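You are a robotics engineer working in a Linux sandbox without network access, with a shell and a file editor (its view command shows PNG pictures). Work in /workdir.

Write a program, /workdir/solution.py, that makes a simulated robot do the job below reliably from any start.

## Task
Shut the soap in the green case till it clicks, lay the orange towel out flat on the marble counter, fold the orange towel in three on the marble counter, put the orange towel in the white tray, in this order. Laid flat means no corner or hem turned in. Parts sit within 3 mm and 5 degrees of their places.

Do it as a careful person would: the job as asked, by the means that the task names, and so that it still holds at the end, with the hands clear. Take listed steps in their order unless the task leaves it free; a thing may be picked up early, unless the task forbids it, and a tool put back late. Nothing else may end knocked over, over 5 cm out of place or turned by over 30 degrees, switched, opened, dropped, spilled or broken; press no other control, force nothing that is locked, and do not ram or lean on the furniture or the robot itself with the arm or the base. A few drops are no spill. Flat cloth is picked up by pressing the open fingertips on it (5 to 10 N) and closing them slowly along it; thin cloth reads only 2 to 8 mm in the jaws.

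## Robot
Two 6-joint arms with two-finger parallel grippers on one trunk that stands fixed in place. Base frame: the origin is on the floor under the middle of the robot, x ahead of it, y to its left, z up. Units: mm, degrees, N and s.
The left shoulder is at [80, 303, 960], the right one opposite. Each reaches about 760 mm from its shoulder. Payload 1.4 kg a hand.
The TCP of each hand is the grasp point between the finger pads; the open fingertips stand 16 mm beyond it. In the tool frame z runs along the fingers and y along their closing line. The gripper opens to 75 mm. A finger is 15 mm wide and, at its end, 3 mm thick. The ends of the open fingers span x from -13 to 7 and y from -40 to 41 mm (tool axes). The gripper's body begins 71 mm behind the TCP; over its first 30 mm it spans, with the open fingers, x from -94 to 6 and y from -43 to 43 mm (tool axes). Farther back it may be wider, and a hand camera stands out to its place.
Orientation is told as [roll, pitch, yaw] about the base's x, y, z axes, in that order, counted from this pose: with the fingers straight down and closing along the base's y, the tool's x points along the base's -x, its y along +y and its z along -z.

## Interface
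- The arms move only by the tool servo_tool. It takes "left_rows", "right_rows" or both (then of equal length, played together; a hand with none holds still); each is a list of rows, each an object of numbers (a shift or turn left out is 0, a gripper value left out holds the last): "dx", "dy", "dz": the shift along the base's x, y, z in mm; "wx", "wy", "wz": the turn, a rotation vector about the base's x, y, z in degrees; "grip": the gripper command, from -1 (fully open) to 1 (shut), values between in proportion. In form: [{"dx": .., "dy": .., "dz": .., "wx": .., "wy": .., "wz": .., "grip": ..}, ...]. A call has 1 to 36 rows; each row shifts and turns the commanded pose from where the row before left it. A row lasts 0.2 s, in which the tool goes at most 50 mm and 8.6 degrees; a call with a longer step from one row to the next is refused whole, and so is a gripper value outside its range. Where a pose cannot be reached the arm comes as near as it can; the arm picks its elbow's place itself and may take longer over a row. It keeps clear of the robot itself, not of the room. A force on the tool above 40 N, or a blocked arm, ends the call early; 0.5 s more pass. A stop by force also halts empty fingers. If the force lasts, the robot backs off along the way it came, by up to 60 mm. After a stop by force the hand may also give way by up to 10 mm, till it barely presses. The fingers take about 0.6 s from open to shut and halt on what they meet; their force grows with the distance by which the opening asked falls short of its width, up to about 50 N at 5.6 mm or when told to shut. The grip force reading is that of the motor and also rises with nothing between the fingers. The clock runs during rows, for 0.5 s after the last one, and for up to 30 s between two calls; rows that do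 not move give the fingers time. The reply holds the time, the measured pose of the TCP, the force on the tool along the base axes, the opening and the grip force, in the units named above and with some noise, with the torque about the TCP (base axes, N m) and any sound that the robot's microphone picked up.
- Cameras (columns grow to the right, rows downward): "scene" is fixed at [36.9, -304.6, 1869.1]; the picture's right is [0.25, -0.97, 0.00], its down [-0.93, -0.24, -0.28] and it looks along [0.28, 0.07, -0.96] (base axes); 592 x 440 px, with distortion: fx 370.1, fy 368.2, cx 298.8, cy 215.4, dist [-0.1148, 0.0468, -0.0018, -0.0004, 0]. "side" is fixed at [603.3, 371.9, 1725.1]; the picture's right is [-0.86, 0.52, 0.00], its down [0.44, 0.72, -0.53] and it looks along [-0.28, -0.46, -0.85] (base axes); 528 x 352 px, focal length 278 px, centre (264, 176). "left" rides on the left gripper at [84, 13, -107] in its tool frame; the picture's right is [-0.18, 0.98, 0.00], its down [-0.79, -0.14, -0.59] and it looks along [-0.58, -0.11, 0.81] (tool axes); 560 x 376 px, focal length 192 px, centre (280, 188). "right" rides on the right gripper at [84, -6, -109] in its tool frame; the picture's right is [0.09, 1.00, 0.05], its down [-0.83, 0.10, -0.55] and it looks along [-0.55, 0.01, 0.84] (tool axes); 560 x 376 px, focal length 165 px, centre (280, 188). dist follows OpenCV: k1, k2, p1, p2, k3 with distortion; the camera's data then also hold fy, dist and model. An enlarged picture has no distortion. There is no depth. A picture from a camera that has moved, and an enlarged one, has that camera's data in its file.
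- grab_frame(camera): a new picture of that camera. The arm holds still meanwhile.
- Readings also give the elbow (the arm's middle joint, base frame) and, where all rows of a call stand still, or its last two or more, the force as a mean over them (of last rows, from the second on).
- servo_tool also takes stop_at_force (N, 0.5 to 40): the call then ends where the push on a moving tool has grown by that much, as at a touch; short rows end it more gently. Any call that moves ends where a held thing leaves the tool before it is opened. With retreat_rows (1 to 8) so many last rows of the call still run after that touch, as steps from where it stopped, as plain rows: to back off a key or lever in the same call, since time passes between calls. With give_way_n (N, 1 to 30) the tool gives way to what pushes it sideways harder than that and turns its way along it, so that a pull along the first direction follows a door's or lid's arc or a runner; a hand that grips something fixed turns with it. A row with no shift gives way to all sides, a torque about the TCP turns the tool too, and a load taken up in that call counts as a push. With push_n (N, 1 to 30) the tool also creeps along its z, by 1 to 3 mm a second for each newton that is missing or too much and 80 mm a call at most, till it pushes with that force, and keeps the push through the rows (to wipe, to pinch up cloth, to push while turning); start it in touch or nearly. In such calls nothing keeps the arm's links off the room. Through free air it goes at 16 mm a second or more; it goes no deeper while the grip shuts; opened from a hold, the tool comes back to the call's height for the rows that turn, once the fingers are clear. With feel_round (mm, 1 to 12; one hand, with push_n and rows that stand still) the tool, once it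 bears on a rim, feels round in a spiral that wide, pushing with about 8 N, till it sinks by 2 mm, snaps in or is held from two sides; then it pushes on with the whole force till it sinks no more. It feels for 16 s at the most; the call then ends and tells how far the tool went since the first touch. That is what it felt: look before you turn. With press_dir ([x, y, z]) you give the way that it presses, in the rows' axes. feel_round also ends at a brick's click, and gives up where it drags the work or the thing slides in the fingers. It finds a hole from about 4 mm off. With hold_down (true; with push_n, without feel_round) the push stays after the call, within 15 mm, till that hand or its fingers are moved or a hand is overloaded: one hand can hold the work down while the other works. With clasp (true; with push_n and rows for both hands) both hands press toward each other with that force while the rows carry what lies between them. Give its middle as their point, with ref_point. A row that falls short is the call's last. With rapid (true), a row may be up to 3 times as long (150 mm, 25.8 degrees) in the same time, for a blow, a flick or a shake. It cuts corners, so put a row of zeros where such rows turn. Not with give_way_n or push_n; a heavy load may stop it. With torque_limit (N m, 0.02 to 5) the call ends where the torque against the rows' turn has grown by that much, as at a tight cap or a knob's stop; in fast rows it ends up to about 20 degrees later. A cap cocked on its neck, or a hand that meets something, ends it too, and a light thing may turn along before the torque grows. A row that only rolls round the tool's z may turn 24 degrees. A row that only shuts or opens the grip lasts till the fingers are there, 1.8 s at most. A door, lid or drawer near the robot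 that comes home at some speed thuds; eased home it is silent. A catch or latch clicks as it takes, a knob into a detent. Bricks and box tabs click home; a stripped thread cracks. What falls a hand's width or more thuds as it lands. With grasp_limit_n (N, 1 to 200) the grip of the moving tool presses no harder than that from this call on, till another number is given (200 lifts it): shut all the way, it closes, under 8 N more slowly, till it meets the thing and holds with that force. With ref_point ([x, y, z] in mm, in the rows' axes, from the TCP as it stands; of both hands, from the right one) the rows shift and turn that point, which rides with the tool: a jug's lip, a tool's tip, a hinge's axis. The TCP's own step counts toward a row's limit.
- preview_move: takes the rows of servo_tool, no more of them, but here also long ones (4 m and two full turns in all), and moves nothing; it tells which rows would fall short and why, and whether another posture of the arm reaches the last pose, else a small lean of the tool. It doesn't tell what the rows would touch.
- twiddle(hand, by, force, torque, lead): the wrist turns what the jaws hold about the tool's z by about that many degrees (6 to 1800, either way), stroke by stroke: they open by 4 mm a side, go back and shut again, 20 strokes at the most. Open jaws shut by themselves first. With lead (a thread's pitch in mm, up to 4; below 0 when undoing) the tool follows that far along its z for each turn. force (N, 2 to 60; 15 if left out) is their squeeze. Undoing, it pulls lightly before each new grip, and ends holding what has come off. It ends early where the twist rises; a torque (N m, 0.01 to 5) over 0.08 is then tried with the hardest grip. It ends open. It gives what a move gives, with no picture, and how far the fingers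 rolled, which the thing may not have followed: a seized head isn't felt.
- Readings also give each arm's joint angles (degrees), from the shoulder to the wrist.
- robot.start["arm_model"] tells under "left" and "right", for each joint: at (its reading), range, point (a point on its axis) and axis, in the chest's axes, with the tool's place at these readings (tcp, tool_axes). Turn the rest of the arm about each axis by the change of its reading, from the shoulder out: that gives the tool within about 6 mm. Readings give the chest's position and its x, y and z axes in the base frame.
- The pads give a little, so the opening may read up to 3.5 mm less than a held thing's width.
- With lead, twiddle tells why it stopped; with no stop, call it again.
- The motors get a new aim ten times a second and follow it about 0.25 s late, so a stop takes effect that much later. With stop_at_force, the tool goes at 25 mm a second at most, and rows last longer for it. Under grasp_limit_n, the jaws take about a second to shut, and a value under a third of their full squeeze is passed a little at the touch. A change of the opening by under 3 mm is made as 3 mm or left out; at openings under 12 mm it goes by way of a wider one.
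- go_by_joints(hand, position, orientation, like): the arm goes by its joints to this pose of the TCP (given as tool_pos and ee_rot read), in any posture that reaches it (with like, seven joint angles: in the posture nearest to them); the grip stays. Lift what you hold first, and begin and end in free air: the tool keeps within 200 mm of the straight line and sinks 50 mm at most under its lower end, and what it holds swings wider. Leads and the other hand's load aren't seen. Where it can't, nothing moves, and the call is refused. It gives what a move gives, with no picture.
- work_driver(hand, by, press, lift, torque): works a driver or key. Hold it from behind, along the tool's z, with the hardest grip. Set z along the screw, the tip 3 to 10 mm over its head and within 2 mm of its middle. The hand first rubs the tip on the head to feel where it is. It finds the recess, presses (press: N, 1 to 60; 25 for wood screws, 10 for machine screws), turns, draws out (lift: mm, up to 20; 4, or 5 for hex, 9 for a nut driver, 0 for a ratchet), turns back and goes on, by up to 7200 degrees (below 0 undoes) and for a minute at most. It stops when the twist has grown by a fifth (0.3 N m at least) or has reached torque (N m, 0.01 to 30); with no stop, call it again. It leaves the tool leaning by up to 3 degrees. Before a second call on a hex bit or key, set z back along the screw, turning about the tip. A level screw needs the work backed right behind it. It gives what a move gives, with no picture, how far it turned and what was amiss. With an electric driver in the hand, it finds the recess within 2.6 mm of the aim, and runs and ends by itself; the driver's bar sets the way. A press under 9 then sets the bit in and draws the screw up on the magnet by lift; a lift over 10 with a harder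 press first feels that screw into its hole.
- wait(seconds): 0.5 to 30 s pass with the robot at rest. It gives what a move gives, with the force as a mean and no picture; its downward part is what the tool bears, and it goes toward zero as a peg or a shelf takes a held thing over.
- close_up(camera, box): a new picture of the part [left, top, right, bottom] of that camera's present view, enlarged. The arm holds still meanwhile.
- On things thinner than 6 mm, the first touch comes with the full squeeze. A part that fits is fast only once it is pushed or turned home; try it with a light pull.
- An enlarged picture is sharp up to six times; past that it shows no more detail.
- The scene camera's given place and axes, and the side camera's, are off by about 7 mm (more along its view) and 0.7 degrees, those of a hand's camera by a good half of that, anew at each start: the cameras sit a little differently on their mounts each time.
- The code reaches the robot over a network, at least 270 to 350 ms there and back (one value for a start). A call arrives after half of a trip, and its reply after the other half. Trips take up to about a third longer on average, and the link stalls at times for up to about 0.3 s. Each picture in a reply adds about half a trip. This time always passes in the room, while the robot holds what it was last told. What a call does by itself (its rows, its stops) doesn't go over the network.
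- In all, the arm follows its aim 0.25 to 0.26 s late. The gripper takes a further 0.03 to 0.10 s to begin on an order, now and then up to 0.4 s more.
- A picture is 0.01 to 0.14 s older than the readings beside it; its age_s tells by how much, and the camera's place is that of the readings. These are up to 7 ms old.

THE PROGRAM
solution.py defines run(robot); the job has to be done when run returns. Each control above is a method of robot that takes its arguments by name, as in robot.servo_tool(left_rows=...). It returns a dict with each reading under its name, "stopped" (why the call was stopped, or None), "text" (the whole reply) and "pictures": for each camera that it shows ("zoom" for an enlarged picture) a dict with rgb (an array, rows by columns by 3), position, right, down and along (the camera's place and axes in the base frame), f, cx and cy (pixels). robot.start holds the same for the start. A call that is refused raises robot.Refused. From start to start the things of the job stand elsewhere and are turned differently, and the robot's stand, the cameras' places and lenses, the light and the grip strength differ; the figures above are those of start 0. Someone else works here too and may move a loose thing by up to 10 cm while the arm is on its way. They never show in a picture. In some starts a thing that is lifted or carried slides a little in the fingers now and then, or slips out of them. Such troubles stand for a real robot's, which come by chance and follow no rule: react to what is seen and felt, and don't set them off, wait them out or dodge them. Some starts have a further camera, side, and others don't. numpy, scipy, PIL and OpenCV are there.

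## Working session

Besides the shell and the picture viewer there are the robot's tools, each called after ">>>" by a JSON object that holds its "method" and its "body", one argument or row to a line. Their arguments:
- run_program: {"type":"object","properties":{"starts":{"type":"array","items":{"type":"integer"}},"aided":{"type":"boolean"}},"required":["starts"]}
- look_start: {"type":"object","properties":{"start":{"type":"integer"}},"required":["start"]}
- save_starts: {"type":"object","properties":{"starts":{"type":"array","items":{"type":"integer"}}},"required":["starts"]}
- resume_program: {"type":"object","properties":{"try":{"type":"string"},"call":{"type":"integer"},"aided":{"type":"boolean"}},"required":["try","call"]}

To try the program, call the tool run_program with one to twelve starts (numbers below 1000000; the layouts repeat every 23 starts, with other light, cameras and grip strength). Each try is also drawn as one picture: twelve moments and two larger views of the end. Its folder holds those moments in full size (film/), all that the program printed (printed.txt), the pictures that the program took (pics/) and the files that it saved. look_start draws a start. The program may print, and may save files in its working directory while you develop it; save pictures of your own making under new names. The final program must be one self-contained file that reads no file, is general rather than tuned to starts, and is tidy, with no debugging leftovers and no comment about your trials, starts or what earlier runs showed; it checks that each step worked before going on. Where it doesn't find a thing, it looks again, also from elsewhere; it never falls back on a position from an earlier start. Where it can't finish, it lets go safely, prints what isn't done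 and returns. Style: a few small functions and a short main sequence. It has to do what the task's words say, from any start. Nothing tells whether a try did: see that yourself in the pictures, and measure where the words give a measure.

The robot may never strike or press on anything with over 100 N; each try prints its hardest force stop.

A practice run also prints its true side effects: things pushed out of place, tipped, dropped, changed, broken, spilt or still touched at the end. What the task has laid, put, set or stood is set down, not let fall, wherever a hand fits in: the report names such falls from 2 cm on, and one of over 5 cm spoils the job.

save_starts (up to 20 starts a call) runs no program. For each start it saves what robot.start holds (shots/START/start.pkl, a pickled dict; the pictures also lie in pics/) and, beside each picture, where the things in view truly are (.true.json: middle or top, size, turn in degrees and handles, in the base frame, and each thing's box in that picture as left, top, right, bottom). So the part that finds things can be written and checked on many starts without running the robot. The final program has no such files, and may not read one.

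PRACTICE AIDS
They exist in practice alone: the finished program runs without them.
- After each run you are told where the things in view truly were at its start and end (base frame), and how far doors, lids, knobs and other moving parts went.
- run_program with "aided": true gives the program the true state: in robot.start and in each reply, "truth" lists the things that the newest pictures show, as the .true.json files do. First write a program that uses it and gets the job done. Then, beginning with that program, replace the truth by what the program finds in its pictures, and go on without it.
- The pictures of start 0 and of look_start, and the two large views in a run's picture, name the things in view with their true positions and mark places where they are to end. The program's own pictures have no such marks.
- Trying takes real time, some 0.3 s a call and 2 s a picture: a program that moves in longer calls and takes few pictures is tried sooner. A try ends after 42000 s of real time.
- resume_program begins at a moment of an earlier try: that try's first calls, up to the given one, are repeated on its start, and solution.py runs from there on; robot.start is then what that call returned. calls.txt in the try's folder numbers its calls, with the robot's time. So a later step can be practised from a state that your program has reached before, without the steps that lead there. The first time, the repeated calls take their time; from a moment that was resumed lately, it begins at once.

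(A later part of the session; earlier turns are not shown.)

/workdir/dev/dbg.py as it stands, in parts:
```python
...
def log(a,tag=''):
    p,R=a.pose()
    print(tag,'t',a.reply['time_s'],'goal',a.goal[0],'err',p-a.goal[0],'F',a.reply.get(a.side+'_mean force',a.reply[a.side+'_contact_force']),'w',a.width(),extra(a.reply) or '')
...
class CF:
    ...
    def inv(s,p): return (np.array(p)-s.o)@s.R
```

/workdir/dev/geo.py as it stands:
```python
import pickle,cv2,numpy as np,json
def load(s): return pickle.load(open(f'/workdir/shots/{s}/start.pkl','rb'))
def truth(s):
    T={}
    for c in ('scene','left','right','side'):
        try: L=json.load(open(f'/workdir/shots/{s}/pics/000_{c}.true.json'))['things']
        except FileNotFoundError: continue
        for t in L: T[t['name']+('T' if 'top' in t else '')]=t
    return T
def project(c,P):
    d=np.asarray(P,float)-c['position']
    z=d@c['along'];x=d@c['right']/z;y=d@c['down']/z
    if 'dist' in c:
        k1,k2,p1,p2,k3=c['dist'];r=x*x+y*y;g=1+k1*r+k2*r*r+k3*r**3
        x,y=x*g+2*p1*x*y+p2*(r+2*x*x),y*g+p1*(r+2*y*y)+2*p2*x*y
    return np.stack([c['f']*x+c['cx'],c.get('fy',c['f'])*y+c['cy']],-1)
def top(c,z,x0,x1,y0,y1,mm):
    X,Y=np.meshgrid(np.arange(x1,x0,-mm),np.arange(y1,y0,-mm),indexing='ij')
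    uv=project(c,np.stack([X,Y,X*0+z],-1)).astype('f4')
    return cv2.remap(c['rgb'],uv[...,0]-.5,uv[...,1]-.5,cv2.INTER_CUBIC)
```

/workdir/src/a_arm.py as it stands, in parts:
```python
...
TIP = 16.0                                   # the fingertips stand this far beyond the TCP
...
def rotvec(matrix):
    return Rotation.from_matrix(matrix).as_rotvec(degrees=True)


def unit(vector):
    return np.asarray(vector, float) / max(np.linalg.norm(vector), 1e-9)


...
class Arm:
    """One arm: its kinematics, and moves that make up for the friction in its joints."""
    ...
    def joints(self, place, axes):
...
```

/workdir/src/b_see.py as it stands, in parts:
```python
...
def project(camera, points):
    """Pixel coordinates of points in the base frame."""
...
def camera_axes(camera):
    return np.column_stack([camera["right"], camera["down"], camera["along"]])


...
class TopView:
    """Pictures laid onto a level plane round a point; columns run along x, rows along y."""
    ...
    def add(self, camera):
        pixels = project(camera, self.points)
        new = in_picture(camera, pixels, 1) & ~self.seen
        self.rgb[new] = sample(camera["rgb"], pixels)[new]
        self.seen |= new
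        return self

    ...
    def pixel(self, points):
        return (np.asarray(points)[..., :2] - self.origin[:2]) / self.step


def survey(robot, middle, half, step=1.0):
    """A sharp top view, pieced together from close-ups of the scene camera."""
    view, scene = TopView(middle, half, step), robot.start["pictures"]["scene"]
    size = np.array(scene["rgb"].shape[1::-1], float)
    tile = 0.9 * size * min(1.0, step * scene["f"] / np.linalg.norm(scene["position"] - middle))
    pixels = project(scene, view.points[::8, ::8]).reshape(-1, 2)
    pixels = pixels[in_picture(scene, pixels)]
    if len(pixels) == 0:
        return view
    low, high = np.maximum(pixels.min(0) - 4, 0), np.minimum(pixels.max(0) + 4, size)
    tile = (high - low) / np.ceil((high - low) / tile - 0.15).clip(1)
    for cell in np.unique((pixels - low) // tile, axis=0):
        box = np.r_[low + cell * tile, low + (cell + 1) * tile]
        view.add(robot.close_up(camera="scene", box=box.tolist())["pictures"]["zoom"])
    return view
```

>>> {"method": "run_program", "body": {
  "starts": [5,9,11,20],
  "aided": true
}}

```text
start 5: the program ran to its end; ended at 121 s after 77 calls; force stops 0; side effects: none; picture: runs/013_start5/film.png
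truly, at the start (base frame, mm): green soap case middle [463.0, 137.0, 782.0], turned 6.0 degrees; small soap cake middle [373.0, 161.0, 783.0], turned -124.0 degrees; soap case lid middle [558.0, 140.0, 782.0], turned -164.0 degrees; orange towel middle [446.0, -393.0, 785.0], its own corners [[384.0, -315.0, 769.0], [524.0, -375.0, 769.0], [597.0, -343.0, 774.0], [364.0, -482.0, 772.0]], 33% lying open; marble counter top [483.0, 144.0, 766.0], turned -92.0 degrees; white tray top [509.0, 324.0, 770.0], turned -4.0 degrees; white tray middle [509.0, 324.0, 779.0], turned -4.0 degrees; tablet counting tray middle [615.0, -221.0, 771.0], turned -46.0 degrees; soap board middle [478.0, 122.0, 769.0], turned -5.0 degrees; tablet middle [632.0, -267.0, 773.0], turned 44.0 degrees; tablet middle [660.0, -239.0, 773.0], turned 44.0 degrees; medicine cup middle [608.0, -392.0, 787.0], turned -2.0 degrees
truly, at the end (base frame, mm): green soap case middle [463.0, 137.0, 782.0], turned 6.0 degrees; small soap cake middle [373.0, 161.0, 783.0], turned -124.0 degrees; soap case lid middle [558.0, 140.0, 782.0], turned -164.0 degrees; orange towel middle [446.0, -393.0, 785.0], its own corners [[384.0, -315.0, 769.0], [524.0, -375.0, 769.0], [597.0, -343.0, 774.0], [364.0, -482.0, 772.0]], 33% lying open; marble counter top [483.0, 144.0, 766.0], turned -92.0 degrees; white tray top [509.0, 324.0, 770.0], turned -4.0 degrees; grey face flannel middle [442.0, -640.0, 772.0], its own corners [[544.0, -683.0, 769.0], [543.0, -682.0, 775.0], [345.0, -684.0, 775.0], [345.0, -688.0, 769.0]], 55% lying open
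truly, parts that move: crusher lever turns from 0 (shut) to 80 (open) degrees: 80 at the start, 80 to 80 on the way, 80 at the end; top hearing drawer slides from 0 (shut) to 380 (open) mm: 35.8 at the start, 35.8 to 35.8 on the way, 35.8 at the end; sunday lid turns from 0 (shut) to 115 (open) degrees: -0 at the start, -0 to -0 on the way, -0 at the end; monday lid turns from 0 (shut) to 115 (open) degrees: -0 at the start, -0 to -0 on the way, -0 at the end; wednesday lid turns from 0 (shut) to 115 (open) degrees: -0 at the start, -0 to -0 on the way, -0 at the end; thursday lid turns from 0 (shut) to 115 (open) degrees: -0 at the start, -0 to -0 on the way, -0 at the end; top tablet drawer slides from 0 (shut) to 380 (open) mm: 0 at the start, 0 to 0 on the way, 0 at the end

start 9: the program ran to its end; ended at 126 s after 82 calls; force stops 0; side effects: none; picture: runs/013_start9/film.png
truly, at the start (base frame, mm): green soap case middle [417.0, 57.0, 781.0], turned -83.0 degrees; small soap cake middle [336.0, 73.0, 783.0], turned 16.0 degrees; soap case lid middle [496.0, 115.0, 782.0], turned -173.0 degrees; orange towel middle [466.0, -431.0, 785.0], its own corners [[406.0, -355.0, 769.0], [543.0, -411.0, 769.0], [584.0, -390.0, 802.0], [386.0, -519.0, 772.0]], 31% lying open; marble counter top [424.0, 113.0, 766.0], turned -85.0 degrees; white tray top [427.0, 284.0, 770.0], turned 5.0 degrees; white tray middle [427.0, 284.0, 778.0], turned 5.0 degrees; blue face flannel middle [559.0, 517.0, 771.0], its own corners [[538.0, 426.0, 769.0], [538.0, 428.0, 775.0], [509.0, 593.0, 775.0], [506.0, 592.0, 769.0]], 56% lying open; tablet middle [599.0, -241.0, 773.0], turned 10.0 degrees; tablet middle [607.0, -286.0, 773.0], turned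 10.0 degrees; tablet counting tray middle [618.0, -238.0, 771.0], turned -80.0 degrees; soap board middle [413.0, 105.0, 769.0], turned 7.0 degrees; tablet middle [630.0, -190.0, 773.0], turned 10.0 degrees; tablet middle [638.0, -234.0, 773.0], turned 10.0 degrees; medicine cup middle [620.0, -400.0, 786.0], turned 5.0 degrees; tablet middle [646.0, -278.0, 773.0], turned 10.0 degrees
truly, at the end (base frame, mm): green soap case middle [417.0, 57.0, 781.0], turned -83.0 degrees; small soap cake middle [336.0, 73.0, 783.0], turned 16.0 degrees; soap case lid middle [496.0, 115.0, 782.0], turned -173.0 degrees; orange towel middle [466.0, -431.0, 785.0], its own corners [[406.0, -355.0, 769.0], [543.0, -411.0, 769.0], [584.0, -390.0, 802.0], [386.0, -519.0, 772.0]], 31% lying open; marble counter top [424.0, 113.0, 766.0], turned -85.0 degrees; white tray top [427.0, 284.0, 770.0], turned 5.0 degrees; folded glasses middle [329.0, 868.0, 787.0], turned -45.0 degrees
truly, parts that move: top hearing drawer slides from 0 (shut) to 380 (open) mm: 52.7 at the start, 52.7 to 52.7 on the way, 52.7 at the end; crusher lever turns from 0 (shut) to 80 (open) degrees: 80 at the start, 80 to 80 on the way, 80 at the end; monday lid turns from 0 (shut) to 115 (open) degrees: -0 at the start, -0 to -0 on the way, -0 at the end; wednesday lid turns from 0 (shut) to 115 (open) degrees: -0 at the start, -0 to -0 on the way, -0 at the end; thursday lid turns from 0 (shut) to 115 (open) degrees: -0 at the start, -0 to -0 on the way, -0 at the end

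start 11: the program ran to its end; ended at 135 s after 80 calls; force stops 0; side effects: none; picture: runs/013_start11/film.png
truly, at the start (base frame, mm): green soap case middle [370.0, 134.0, 772.0], turned -100.0 degrees; small soap cake middle [291.0, 73.0, 773.0], turned -21.0 degrees; soap case lid middle [484.0, 92.0, 772.0], turned 112.0 degrees; orange towel middle [355.0, -433.0, 775.0], its own corners [[333.0, -338.0, 759.0], [433.0, -447.0, 759.0], [507.0, -483.0, 764.0], [218.0, -488.0, 762.0]], 35% lying open; marble counter top [395.0, 137.0, 757.0], turned -93.0 degrees; white tray top [432.0, 288.0, 760.0], turned -1.0 degrees; white tray middle [432.0, 288.0, 769.0], turned -1.0 degrees; tablet counting tray middle [520.0, -236.0, 761.0], turned -122.0 degrees; tablet middle [527.0, -187.0, 763.0], turned -32.0 degrees; medicine cup middle [518.0, -399.0, 777.0], turned -3.0 degrees; medicine cup middle [588.0, -402.0, 777.0], turned -3.0 degrees; blue face flannel middle [586.0, 519.0, 762.0], its own corners [[552.0, 431.0, 759.0], [553.0, 433.0, 765.0], [547.0, 600.0, 765.0], [543.0, 600.0, 759.0]], 56% lying open; wednesday lid middle [644.0, -244.0, 780.0], turned to -0.0 degrees (shut 0.0, open 115.0); thursday lid middle [643.0, -272.0, 780.0], turned to -0.0 degrees (shut 0.0, open 115.0); tuesday lid middle [645.0, -216.0, 780.0], turned to -0.0 degrees (shut 0.0, open 115.0); friday lid middle [641.0, -300.0, 780.0], turned to -0.0 degrees (shut 0.0, open 115.0)
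truly, at the end (base frame, mm): green soap case middle [370.0, 134.0, 772.0], turned -100.0 degrees; small soap cake middle [291.0, 73.0, 773.0], turned -21.0 degrees; soap case lid middle [484.0, 92.0, 772.0], turned 112.0 degrees; orange towel middle [355.0, -433.0, 775.0], its own corners [[333.0, -338.0, 759.0], [433.0, -447.0, 759.0], [507.0, -483.0, 764.0], [218.0, -488.0, 762.0]], 35% lying open; marble counter top [395.0, 137.0, 757.0], turned -93.0 degrees; white tray top [432.0, 288.0, 760.0], turned -1.0 degrees; grey face flannel middle [351.0, -646.0, 762.0], its own corners [[452.0, -690.0, 759.0], [451.0, -688.0, 765.0], [253.0, -689.0, 765.0], [253.0, -693.0, 759.0]], 55% lying open
truly, parts that move: wednesday lid turns from 0 (shut) to 115 (open) degrees: -0 at the start, -0 to -0 on the way, -0 at the end; thursday lid turns from 0 (shut) to 115 (open) degrees: -0 at the start, -0 to -0 on the way, -0 at the end; tuesday lid turns from 0 (shut) to 115 (open) degrees: -0 at the start, -0 to -0 on the way, -0 at the end; friday lid turns from 0 (shut) to 115 (open) degrees: -0 at the start, -0 to -0 on the way, -0 at the end; crusher lever turns from 0 (shut) to 80 (open) degrees: 80 at the start, 80 to 80 on the way, 80 at the end; top hearing drawer slides from 0 (shut) to 380 (open) mm: 0 at the start, 0 to 0 on the way, 0 at the end; sunday lid turns from 0 (shut) to 115 (open) degrees: -0 at the start, -0 to -0 on the way, -0 at the end; monday lid turns from 0 (shut) to 115 (open) degrees: -0 at the start, -0 to -0 on the way, -0 at the end

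start 20: the program ran to its end; ended at 135 s after 80 calls; force stops 0; side effects: none; picture: runs/013_start20/film.png
truly, at the start (base frame, mm): green soap case middle [362.0, 72.0, 779.0], turned 21.0 degrees; small soap cake middle [303.0, 35.0, 781.0], turned -153.0 degrees; soap case lid middle [483.0, 55.0, 780.0], turned 153.0 degrees; orange towel middle [336.0, -479.0, 781.0], its own corners [[319.0, -380.0, 767.0], [414.0, -496.0, 767.0], [489.0, -530.0, 767.0], [190.0, -522.0, 769.0]], 38% lying open; marble counter top [394.0, 114.0, 764.0], turned -94.0 degrees; white tray top [432.0, 292.0, 768.0], turned -4.0 degrees; white tray middle [432.0, 292.0, 776.0], turned -4.0 degrees; tablet counting tray middle [509.0, -254.0, 769.0], turned -93.0 degrees; medicine cup middle [500.0, -425.0, 784.0], turned -4.0 degrees; tuesday lid middle [633.0, -247.0, 787.0], turned to -0.0 degrees (shut 0.0, open 115.0); wednesday lid middle [631.0, -275.0, 787.0], turned to -0.0 degrees (shut 0.0, open 115.0); monday lid middle [635.0, -219.0, 787.0], turned to -0.0 degrees (shut 0.0, open 115.0); thursday lid middle [628.0, -303.0, 787.0], turned to -0.0 degrees (shut 0.0, open 115.0); sunday lid middle [637.0, -191.0, 787.0], turned to -0.0 degrees (shut 0.0, open 115.0); soap board middle [382.0, 72.0, 767.0], turned 6.0 degrees; friday lid middle [626.0, -331.0, 787.0], turned to -0.0 degrees (shut 0.0, open 115.0)
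truly, at the end (base frame, mm): green soap case middle [362.0, 72.0, 779.0], turned 21.0 degrees; small soap cake middle [303.0, 35.0, 781.0], turned -153.0 degrees; soap case lid middle [483.0, 55.0, 780.0], turned 153.0 degrees; orange towel middle [336.0, -479.0, 781.0], its own corners [[319.0, -380.0, 767.0], [414.0, -496.0, 767.0], [489.0, -530.0, 767.0], [190.0, -522.0, 769.0]], 38% lying open; marble counter top [394.0, 114.0, 764.0], turned -94.0 degrees; white tray top [432.0, 292.0, 768.0], turned -4.0 degrees; grey face flannel middle [325.0, -668.0, 769.0], its own corners [[425.0, -714.0, 767.0], [424.0, -713.0, 773.0], [226.0, -708.0, 773.0], [226.0, -711.0, 767.0]], 55% lying open
truly, parts that move: tuesday lid turns from 0 (shut) to 115 (open) degrees: -0 at the start, -0 to -0 on the way, -0 at the end; wednesday lid turns from 0 (shut) to 115 (open) degrees: -0 at the start, -0 to -0 on the way, -0 at the end; monday lid turns from 0 (shut) to 115 (open) degrees: -0 at the start, -0 to -0 on the way, -0 at the end; thursday lid turns from 0 (shut) to 115 (open) degrees: -0 at the start, -0 to -0 on the way, -0 at the end; sunday lid turns from 0 (shut) to 115 (open) degrees: -0 at the start, -0 to -0 on the way, -0 at the end; friday lid turns from 0 (shut) to 115 (open) degrees: -0 at the start, -0 to -0 on the way, -0 at the end; crusher lever turns from 0 (shut) to 80 (open) degrees: 80 at the start, 80 to 80 on the way, 80 at the end; top hearing drawer slides from 0 (shut) to 380 (open) mm: 0 at the start, 0 to 0 on the way, 0 at the end
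```

```bash
cd /workdir && cat > dev/t4.py <<'E'
import sys; sys.path[:0]=['/workdir/dev','/workdir/src']
from b_see import *
from dbg import *
ims=[];tp=[]
for s in(5,9,11,20):
    D=pickle.load(open(f'runs/013_start{s}/data.pkl','rb'))
    ims.append(cv2.resize(D['map'].rgb.transpose(1,0,2)[::-1,::-1,::-1].astype('u1'),(840,390),interpolation=cv2.INTER_AREA))
    if s in(5,11): tp.append(np.hstack([cv2.resize(t[3]['rgb'][:,:,::-1],(280,188)) for t in D['tips']]))
cv2.imwrite('v/a.png',np.vstack([np.hstack(ims[:2]),np.hstack(ims[2:])]+tp))
E
python3 dev/t4.py
```

```text
(no output)
```

View /workdir/v/a.png

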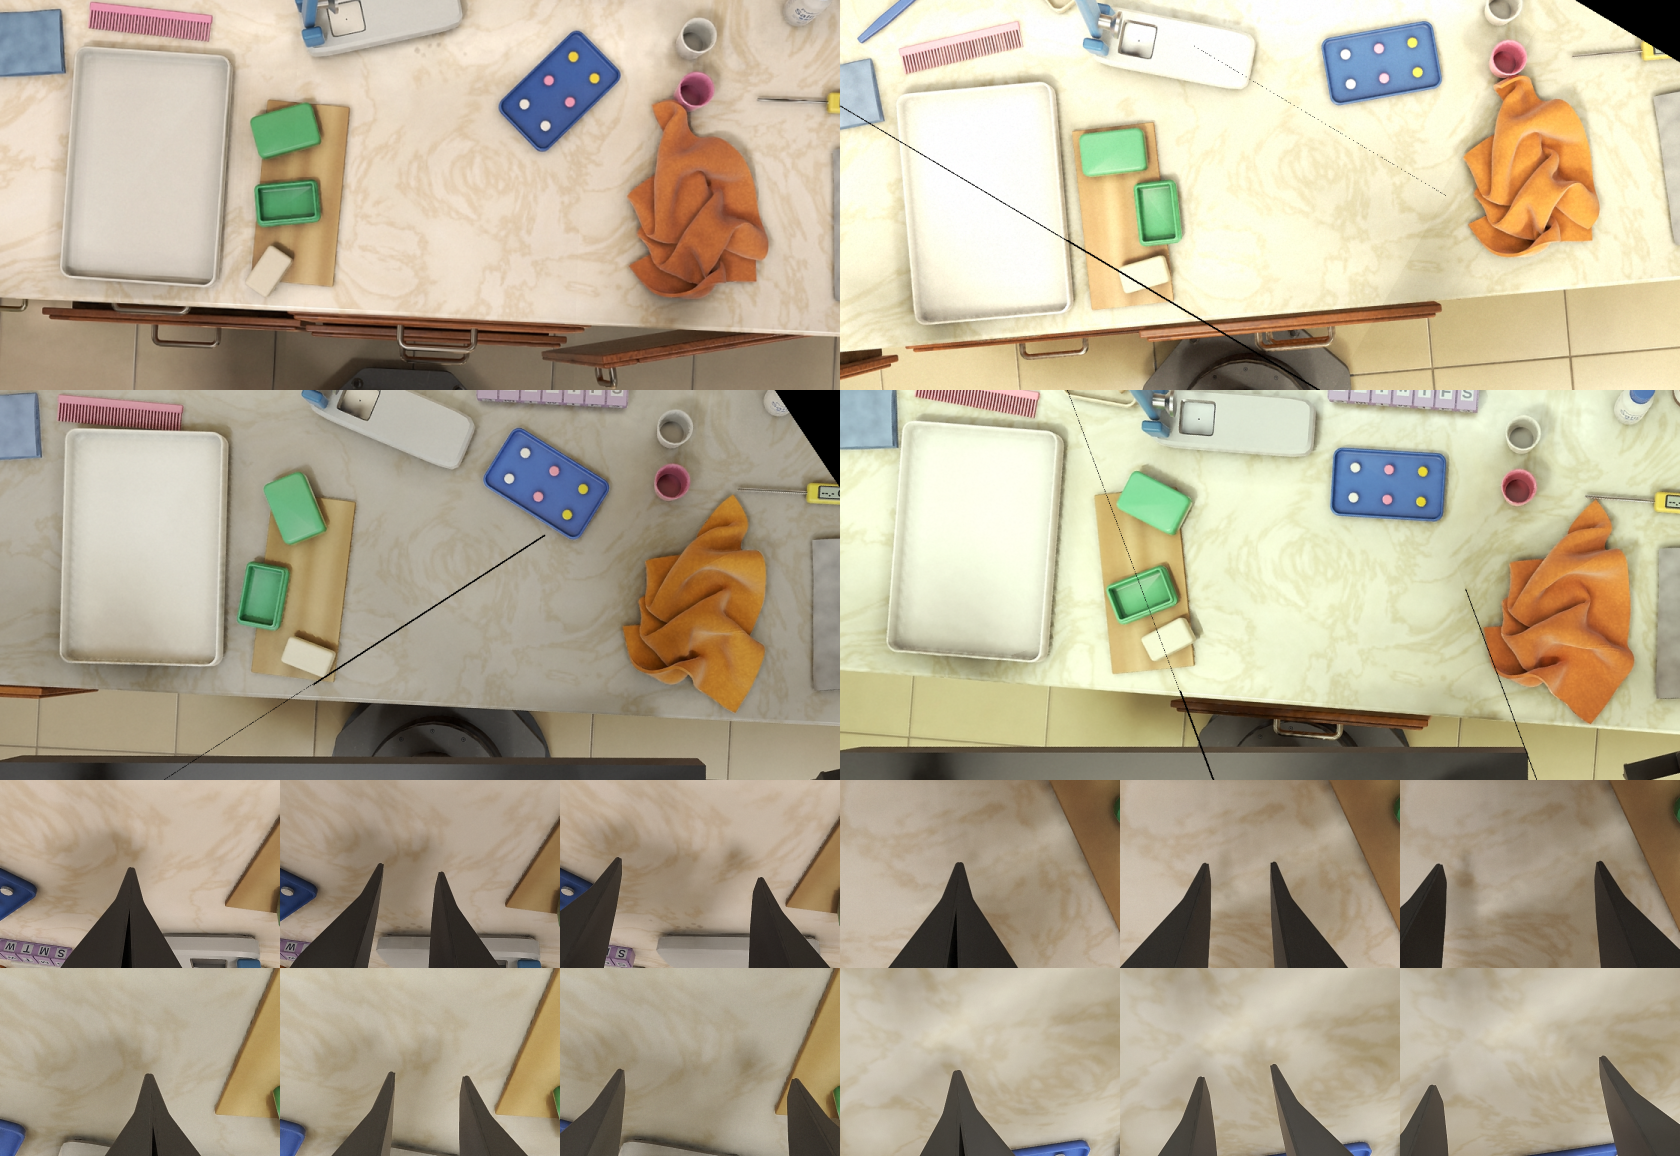

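```bash
cd /workdir && python3 - <<'E'
s=open('src/b_see.py').read()
s=s.replace("box = np.r_[low + cell * tile, low + (cell + 1) * tile]","box = np.r_[np.maximum(low + cell * tile - 3, 0), np.minimum(low + (cell + 1) * tile + 3, size)]")
s+='''

def blur(image, sigma):
    return cv2.GaussianBlur(np.asarray(image, np.float32), (0, 0), sigma)


def grown(mask, radius):
    """The mask grown by so many pixels; shrunk if the radius is negative."""
    if radius < 0:
        return ~grown(~mask, -radius)
    return cv2.distanceTransform((~mask).astype(np.uint8), cv2.DIST_L2, 5) <= radius


def shades(rgb, where=None):
    """Brightness, redness (against green) and yellowness (green against blue), as logs relative to the marble."""
    logs = np.log(blur(rgb, 0.7) + 6)
    values = np.stack([logs.max(-1), logs[..., 0] - logs[..., 1], logs[..., 1] - logs[..., 2]], -1)
    pale = values.reshape(-1, 3)[::7] if where is None else values[where][::7]
    pale = pale[(np.abs(pale[:, 1] - 0.05) < 0.3) & (pale[:, 1] + pale[:, 2] < 0.5)]
    if len(pale) > 20:
        values -= np.median(pale[pale[:, 0] > np.percentile(pale[:, 0], 95) - 0.45], 0)
    return np.moveaxis(values, -1, 0)


def veins(view):
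    """The marble's pattern in a top view, and where bare marble shows."""
    bright, red, yellow = shades(view.rgb, view.seen)
    bare = grown(view.seen & (bright > -0.6) & (np.abs(red) < 0.13) & (np.abs(yellow) < 0.2), -3)
    weight, tint = bare.astype(np.float32), red + yellow - 0.5 * bright
    fine, coarse = (blur(tint * weight, s) / (blur(weight, s) + 1e-3) for s in (1.2, 5.0))
    return np.clip(fine - coarse, -0.05, 0.05) * weight, bare


def moved_camera(camera, position, axes):
    return dict(camera, position=position, right=axes[:, 0], down=axes[:, 1], along=axes[:, 2])


def match_veins(camera, chart, middle, search):
    """Pairs of places on the chart and pixels of the camera that show the same veins."""
    view, half = TopView(middle, 170, chart.step).add(camera), 18
    pattern, bare = veins(view)
    cover = cv2.blur(bare.astype(np.float32), (2 * half, 2 * half))
    padded, places, pixels = np.pad(chart.pattern, search + half), [], []
    for row in range(half, len(pattern) - half, half):
        for column in range(half, len(pattern) - half, half):
            place = view.place([column, row])
            x, y = np.round(chart.pixel(place)).astype(int)
            if cover[row, column] < 0.65 or not (0 <= y < chart.seen.shape[0] and 0 <= x < chart.seen.shape[1]):
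                continue
            scores = cv2.matchTemplate(padded[y:y + 2 * (search + half), x:x + 2 * (search + half)],
                                       pattern[row - half:row + half, column - half:column + half],
                                       cv2.TM_CCORR_NORMED)
            _, best, _, (u, v) = cv2.minMaxLoc(scores[1:-1, 1:-1])
            if best > 0.45:
                fine = [(c - a) / max(4 * b - 2 * a - 2 * c, 1e-3) for a, b, c in (scores[v + 1, u:u + 3], scores[v:v + 3, u + 1])]
                places.append(chart.place(np.array([x + u, y + v]) + 1 - search + np.clip(fine, -1, 1)))
                pixels.append(project(camera, place))
    return np.array(places), np.array(pixels)


def locate_camera(camera, chart):
    """The hand camera with its place and axes as the marble's veins tell them, or None."""
    lens = np.array([[camera["f"], 0, camera["cx"] - 0.5], [0, camera["f"], camera["cy"] - 0.5], [0, 0, 1]])
    middle = np.r_[(camera["position"] + 60 * camera["along"])[:2], chart.origin[2]]
    for search, tolerance in ((55, 5.0), (6, 2.0)):
        places, pixels = match_veins(camera, chart, middle, search)
        if len(places) < 10:
            return None
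        _, good = cv2.findHomography(places[:, :2], pixels, cv2.RANSAC, tolerance, maxIters=5000)
        if good is None or good.sum() < 10:
            return None
        axes = camera_axes(camera)
        turn, shift = cv2.solvePnPRefineLM(places[good[:, 0] > 0] - middle, pixels[good[:, 0] > 0], lens, None,
                                           cv2.Rodrigues(axes.T)[0], axes.T @ (middle - camera["position"])[:, None])
        axes = cv2.Rodrigues(turn)[0].T
        camera = moved_camera(camera, middle - axes @ shift[:, 0], axes)
        camera["matches"] = int(good.sum())
    return camera


def fingertips(camera, guesses):
    """Pixels of the two fingertips, found as the ends of dark wedges near their expected pixels."""
    bright = shades(camera["rgb"])[0]
    across = unit(guesses[1] - guesses[0])
    outward, found = np.array([across[1], -across[0]]), []
    for guess in guesses:
        points = np.argwhere(bright < -0.5)[:, ::-1]
        points = points[np.linalg.norm(points - guess, axis=1) < 0.11 * camera["f"]]
        if len(points) < 100:
            return None
        height = points @ outward
        found.append(points[height > np.sort(height)[-5] - 0.006 * camera["f"]].mean(0))
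    return np.array(found)


OPEN_TIPS = np.array([[0.0, -38.3, TIP], [0.0, 38.3, TIP]])


def mount_error(camera, place, axes):
    """How far the hand camera sits from its stated place, in tool axes, told by the open fingertips."""
    tips = place + OPEN_TIPS @ axes.T
    found = fingertips(camera, project(camera, tips))
    if found is None:
        return None
    fit = optimize.least_squares(lambda e: (project(camera, tips - axes @ e) - found).ravel(), np.zeros(3))
    return fit.x if np.linalg.norm(fit.x) < 15 and np.abs(fit.fun).max() < 5 else None
'''
open('src/b_see.py','w').write(s)
E
cat > dev/t5.py <<'E'
import sys; sys.path[:0]=['/workdir/dev','/workdir/src']
from b_see import *
from dbg import *
class Rb: pass
for s in(5,9,11,20):
    D=pickle.load(open(f'runs/013_start{s}/data.pkl','rb'));ch=D['map'];ch.pattern=veins(ch)[0]
    E={t[0]:mount_error(t[3],*t[2]) for t in D['tips'] if t[1]>70};print('==',s,E)
    rb=Rb();rb.start=pickle.load(open(f'shots/{s}/start.pkl','rb'))
    out={'left':[],'right':[]}
    for side,tag,(p,R),cam,T in D['shots']:
        cam=dict(cam,position=cam['position']+R@E[side]);t=time.time()
        c=locate_camera(cam,ch)
        if c is None: print(side,tag,'none');continue
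        Q=camera_axes(c)@np.linalg.inv(camera_axes(cam));p2=c['position']+Q@(p-cam['position']);a=Arm(rb,side)
        out[side].append(np.r_[p2-p,rotvec(Q),c['matches']])
        if s==9: print(side[0],tag[:5],c['matches'],'dp',p2-p,'dR',rotvec(Q),'tool',rotvec(R.T@Q@R),'q',a.joints(p,R).round(),'dq',a.joints(p2,Q@R)-a.joints(p,R))
    for k,v in out.items(): print(k,np.mean(v,0),np.std(v,0),np.min(v,0)[-1])
print(time.time()-t)
E
python3 dev/t5.py
```

```text
== 5 {'right': array([-3.7, -1.8, -4.1]), 'left': array([-7.4,  1.2,  1.2])}
left [ -5.6 -15.9  -0.8   1.2  -0.6   1.5  63.4] [ 3.7  4.8  2.5  0.4  0.7  0.3 37.6] 13.0
right [ -3.1 -25.    0.3  -1.5   1.7   2.1 123.7] [ 6.6  5.6  2.1  0.7  0.3  0.1 14.9] 101.0
== 9 {'right': None, 'left': array([-3.7,  0.4,  3.9])}Traceback (most recent call last):
  File "/workdir/dev/t5.py", line 11, in <module>
    cam=dict(cam,position=cam['position']+R@E[side]);t=time.time()
                                          ~^~~~~~~~
ValueError: matmul: Input operand 1 does not have enough dimensions (has 0, gufunc core with signature (n?,k),(k,m?)->(n?,m?) requires 1)
```

```bash
cd /workdir && ls -la . src dev runs | head -120 && cat src/a_arm.py
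```

```text
.:
total 44
drwxr-xr-x  9 agent agent 4096 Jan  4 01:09 .
drwxr-xr-x 22 root  root  4096 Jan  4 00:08 ..
drwxr-xr-x  3 agent agent 4096 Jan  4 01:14 dev
drwxr-xr-x  2 agent agent 4096 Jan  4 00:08 pics
drwxr-xr-x 22 agent agent 4096 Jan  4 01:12 runs
drwxr-xr-x 42 agent agent 4096 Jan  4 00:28 shots
-rw-r--r--  1 agent agent 1732 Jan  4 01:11 solution.py
drwxr-xr-x  3 agent agent 4096 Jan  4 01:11 src
drwxr-xr-x  3 agent agent 4096 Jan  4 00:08 start0
drwxr-xr-x  2 agent agent 4096 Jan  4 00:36 v

dev:
total 56
drwxr-xr-x 3 agent agent 4096 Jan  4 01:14 .
drwxr-xr-x 9 agent agent 4096 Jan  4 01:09 ..
drwxr-xr-x 2 agent agent 4096 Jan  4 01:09 __pycache__
-rw-r--r-- 1 agent agent 1466 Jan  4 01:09 dbg.py
-rw-r--r-- 1 agent agent  954 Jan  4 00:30 geo.py
-rw-r--r-- 1 agent agent 2909 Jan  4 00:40 lib.py
-rw-r--r-- 1 agent agent  799 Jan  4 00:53 mont.py
-rw-r--r-- 1 agent agent  492 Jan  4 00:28 sheet.py
-rw-r--r-- 1 agent agent  683 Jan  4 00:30 sheet2.py
-rw-r--r-- 1 agent agent  603 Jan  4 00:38 t1.py
-rw-r--r-- 1 agent agent  725 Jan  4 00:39 t2.py
-rw-r--r-- 1 agent agent  648 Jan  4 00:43 t3.py
-rw-r--r-- 1 agent agent  498 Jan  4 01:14 t4.py
-rw-r--r-- 1 agent agent 1044 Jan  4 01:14 t5.py

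runs:
total 88
drwxr-xr-x 22 agent agent 4096 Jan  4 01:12 .
drwxr-xr-x  9 agent agent 4096 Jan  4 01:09 ..
drwxr-xr-x  4 agent agent 4096 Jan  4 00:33 003_start1
drwxr-xr-x  4 agent agent 4096 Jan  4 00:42 004_start1
drwxr-xr-x  4 agent agent 4096 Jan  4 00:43 005_start2
drwxr-xr-x  4 agent agent 4096 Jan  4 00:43 005_start5
drwxr-xr-x  4 agent agent 4096 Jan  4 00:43 005_start8
drwxr-xr-x  4 agent agent 4096 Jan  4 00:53 006_start22
drwxr-xr-x  4 agent agent 4096 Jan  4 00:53 006_start6
drwxr-xr-x  4 agent agent 4096 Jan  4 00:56 007_start1
drwxr-xr-x  4 agent agent 4096 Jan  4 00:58 008_start1
drwxr-xr-x  4 agent agent 4096 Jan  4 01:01 009_start1
drwxr-xr-x  4 agent agent 4096 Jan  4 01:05 010_start1
drwxr-xr-x  4 agent agent 4096 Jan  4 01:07 011_start1
drwxr-xr-x  4 agent agent 4096 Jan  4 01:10 012_start1
drwxr-xr-x  4 agent agent 4096 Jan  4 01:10 012_start12
drwxr-xr-x  4 agent agent 4096 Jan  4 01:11 012_start2
drwxr-xr-x  4 agent agent 4096 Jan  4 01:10 012_start8
drwxr-xr-x  4 agent agent 4096 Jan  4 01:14 013_start11
drwxr-xr-x  4 agent agent 4096 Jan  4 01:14 013_start20
drwxr-xr-x  4 agent agent 4096 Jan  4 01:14 013_start5
drwxr-xr-x  4 agent agent 4096 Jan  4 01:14 013_start9

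src:
total 32
drwxr-xr-x 3 agent agent 4096 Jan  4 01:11 .
drwxr-xr-x 9 agent agent 4096 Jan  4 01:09 ..
drwxr-xr-x 2 agent agent 4096 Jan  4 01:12 __pycache__
-rw-r--r-- 1 agent agent 7748 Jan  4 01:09 a_arm.py
-rw-r--r-- 1 agent agent 8425 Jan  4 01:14 b_see.py
import cv2
import numpy as np
from scipy import ndimage, optimize
from scipy.spatial.transform import Rotation

UP = np.array([0.0, 0.0, 1.0])
DOWN = np.diag([-1.0, 1.0, -1.0])            # tool axes with the fingers straight down
TIP = 16.0                                   # the fingertips stand this far beyond the TCP
UPPER_ARM, FOREARM, WRIST, ELBOW_KINK = 264.0, 252.2, 74.0, 13.76
WRIST_TO_TCP = np.array([44.0, 0.0, 166.3])
LOW = np.array([-140.0, -80.0, 30.0, -84.0, -84.0, -114.0])     # usable joint ranges
HIGH = np.array([140.0, 112.0, 165.0, 86.0, 84.0, 114.0])
FRICTION = np.array([0.28, 0.8, 0.6, 0.55, 0.5, 0.38])          # how far each joint trails its command


class Failed(Exception):
    """A step could not be done."""


# ---------------------------------------------------------------- geometry and arms

def rot(vector):
    return Rotation.from_rotvec(vector, degrees=True).as_matrix()


def rotvec(matrix):
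    return Rotation.from_matrix(matrix).as_rotvec(degrees=True)


def unit(vector):
    return np.asarray(vector, float) / max(np.linalg.norm(vector), 1e-9)


def heading(vector):
    return np.degrees(np.arctan2(vector[1], vector[0]))


def toward(degrees):
    return np.array([np.cos(np.radians(degrees)), np.sin(np.radians(degrees)), 0.0])


def tool_axes(yaw, lean=0.0, lean_heading=0.0):
    """Fingers down and turned by yaw, then leaning so that they point toward lean_heading."""
    return rot(toward(lean_heading - 90) * lean) @ rot(UP * yaw) @ DOWN


class Arm:
    """One arm: its kinematics, and moves that make up for the friction in its joints."""

    def __init__(self, robot, side):
        self.robot, self.side, self.reply = robot, side, robot.start
        self.base = np.array([60.0, 300.0 if side == "left" else -300.0, 960.0])
        self.bias = np.zeros(6)
        self.sounds = []
        self.resync()

    def resync(self):
        self.goal = self.sent = self.pose()
        self.aim = self.joints(*self.goal)
        self.lead = np.zeros(6)

    def pose(self):
        turn = Rotation.from_euler("xyz", self.reply[self.side + "_ee_rot"], degrees=True)
        return np.array(self.reply[self.side + "_tool_pos"]), turn.as_matrix() @ DOWN

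    def width(self):
        return self.reply[self.side + "_gripper_width"]

    def joints(self, place, axes):
        wrist = place - axes @ WRIST_TO_TCP - self.base
        local = rot(-UP * heading(wrist)) @ axes
        pitch, swing = np.arctan2(local[0, 2], -local[2, 2]), np.arcsin(np.clip(local[1, 2], -1, 1))
        out, up = np.hypot(*wrist[:2]) - 20 - WRIST * np.sin(pitch), wrist[2] + WRIST * np.cos(pitch)
        span = np.hypot(out, up)
        bend = np.arccos(np.clip((span**2 - UPPER_ARM**2 - FOREARM**2) / (2 * UPPER_ARM * FOREARM), -1, 1))
        shoulder = np.arctan2(out, up) - np.arctan2(FOREARM * np.sin(bend), UPPER_ARM + FOREARM * np.cos(bend))
        shoulder, bend, pitch, swing = np.degrees([shoulder, bend, pitch, swing])
        roll = heading((rot([-swing, 0, 0]) @ rot([0, pitch, 0]) @ local @ DOWN)[:, 0])
        elbow = bend + ELBOW_KINK
        return np.array([heading(wrist), shoulder, elbow, 180 - pitch - shoulder - elbow, swing, roll])

    def forward(self, joints):
        turn, shoulder, elbow, wrist, swing, roll = joints
        angles = np.radians([shoulder, shoulder + elbow - ELBOW_KINK, shoulder + elbow + wrist])
        links = np.array([UPPER_ARM, FOREARM, WRIST])
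        axes = (rot(UP * turn) @ rot([0, shoulder + elbow + wrist - 180, 0])
                @ rot([swing, 0, 0]) @ rot(UP * roll) @ DOWN)
        place = self.base + toward(turn) * (20 + links @ np.sin(angles)) + UP * (links @ np.cos(angles))
        return place + axes @ WRIST_TO_TCP, axes

    def slack(self, place, axes):
        """Degrees left to the nearest joint limit; negative out of reach."""
        joints = self.joints(place, axes)
        return min((joints - LOW).min(), (HIGH - joints).min())

    def rows_to(self, joints, grip=None):
        place, axes = self.forward(joints + self.lead + self.bias)
        step = np.r_[place - self.sent[0], rotvec(axes @ self.sent[1].T)]
        count = int(max(np.linalg.norm(step[:3]) / 49, np.linalg.norm(step[3:]) / 8.5)) + 1
        row = dict(zip(("dx", "dy", "dz", "wx", "wy", "wz"), map(float, step / count)))
        if grip is not None:
            row["grip"] = grip
        self.sent = place, axes
        return [row] * count

    def line(self, place, axes=None, speed=200.0):
        """Rows for a straight move from the last goal."""
        start, start_axes = self.goal
        axes = start_axes if axes is None else axes
        shift, turn = place - start, rotvec(axes @ start_axes.T)
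        count = int(max(np.linalg.norm(shift) / (0.2 * speed), np.linalg.norm(turn) / 7)) + 1
        self.goal = np.array(place, float), axes
        return self.through([self.joints(start + shift * s, rot(turn * s) @ start_axes)
                             for s in np.arange(1, count + 1) / count])

    def through(self, postures):
        rows = []
        for joints in np.clip(postures, LOW - 1, HIGH + 1):
            self.lead = np.clip(self.lead + 8 * (joints - self.aim), -FRICTION, FRICTION)
            self.aim = joints
            rows += self.rows_to(joints)
        return rows

    def play(self, rows, **options):
        """Runs the rows; tells whether they ran to their end."""
        for first in range(0, len(rows), 36):
            self.reply = self.robot.servo_tool(**{self.side + "_rows": rows[first:first + 36]}, **options)
            if self.reply["stopped"]:
                print("stopped:", self.reply["stopped"])
                self.resync()
                return False
        return True

    def move(self, place, axes=None, speed=200.0):
        return self.play(self.line(place, axes, speed))

    def settle(self, within=1.0, tries=4):
        """Nudges the joints until the tool reads as being at its goal."""
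        for _ in range(tries):
            if np.linalg.norm(self.pose()[0] - self.goal[0]) < within:
                return
            error = self.aim - self.joints(*self.pose())
            lagging = error * self.lead > 0
            self.bias += np.where(lagging, 0.8, 0.3) * error
            self.lead = np.where(np.abs(error) > 0.1, np.sign(error) * FRICTION * np.where(lagging, 1, .8), self.lead)
            self.play(self.rows_to(self.aim) + [{}])

    def jaws(self, width, rows=1, **options):
        """Opens or shuts the fingers to this width, in so many steps."""
        widths = np.linspace(self.width(), width, rows + 1)[1:]
        return self.play([{"grip": float(np.clip(1 - w / 37.5, -1, 1))} for w in widths], **options)

    def swing_to(self, joints):
        """Moves by the joints, for long ways through free air."""
        count = int(np.max(np.abs(joints - self.aim) / [6, 6, 6, 7, 7, 7.5])) + 1
        self.goal = self.forward(joints)
        return self.through(np.linspace(self.aim, joints, count + 1)[1:])

    def park_rows(self):
        return self.swing_to(np.array([75.0 * np.sign(self.base[1]), 0.0, 95.0, 80.0, 0.0, 0.0]))


def together(arms, row_lists, **options):
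    """Runs rows on both arms at once; tells whether they ran to their end."""
    count = max(map(len, row_lists))
    for first in range(0, count, 36):
        rows = {arm.side + "_rows": (rows + [{}] * count)[first:min(first + 36, count)]
                for arm, rows in zip(arms, row_lists)}
        reply = arms[0].robot.servo_tool(**rows, **options)
        for arm in arms:
            arm.reply = reply
        if reply["stopped"]:
            print("stopped:", reply["stopped"])
            for arm in arms:
                arm.resync()
            return False
    return True
```

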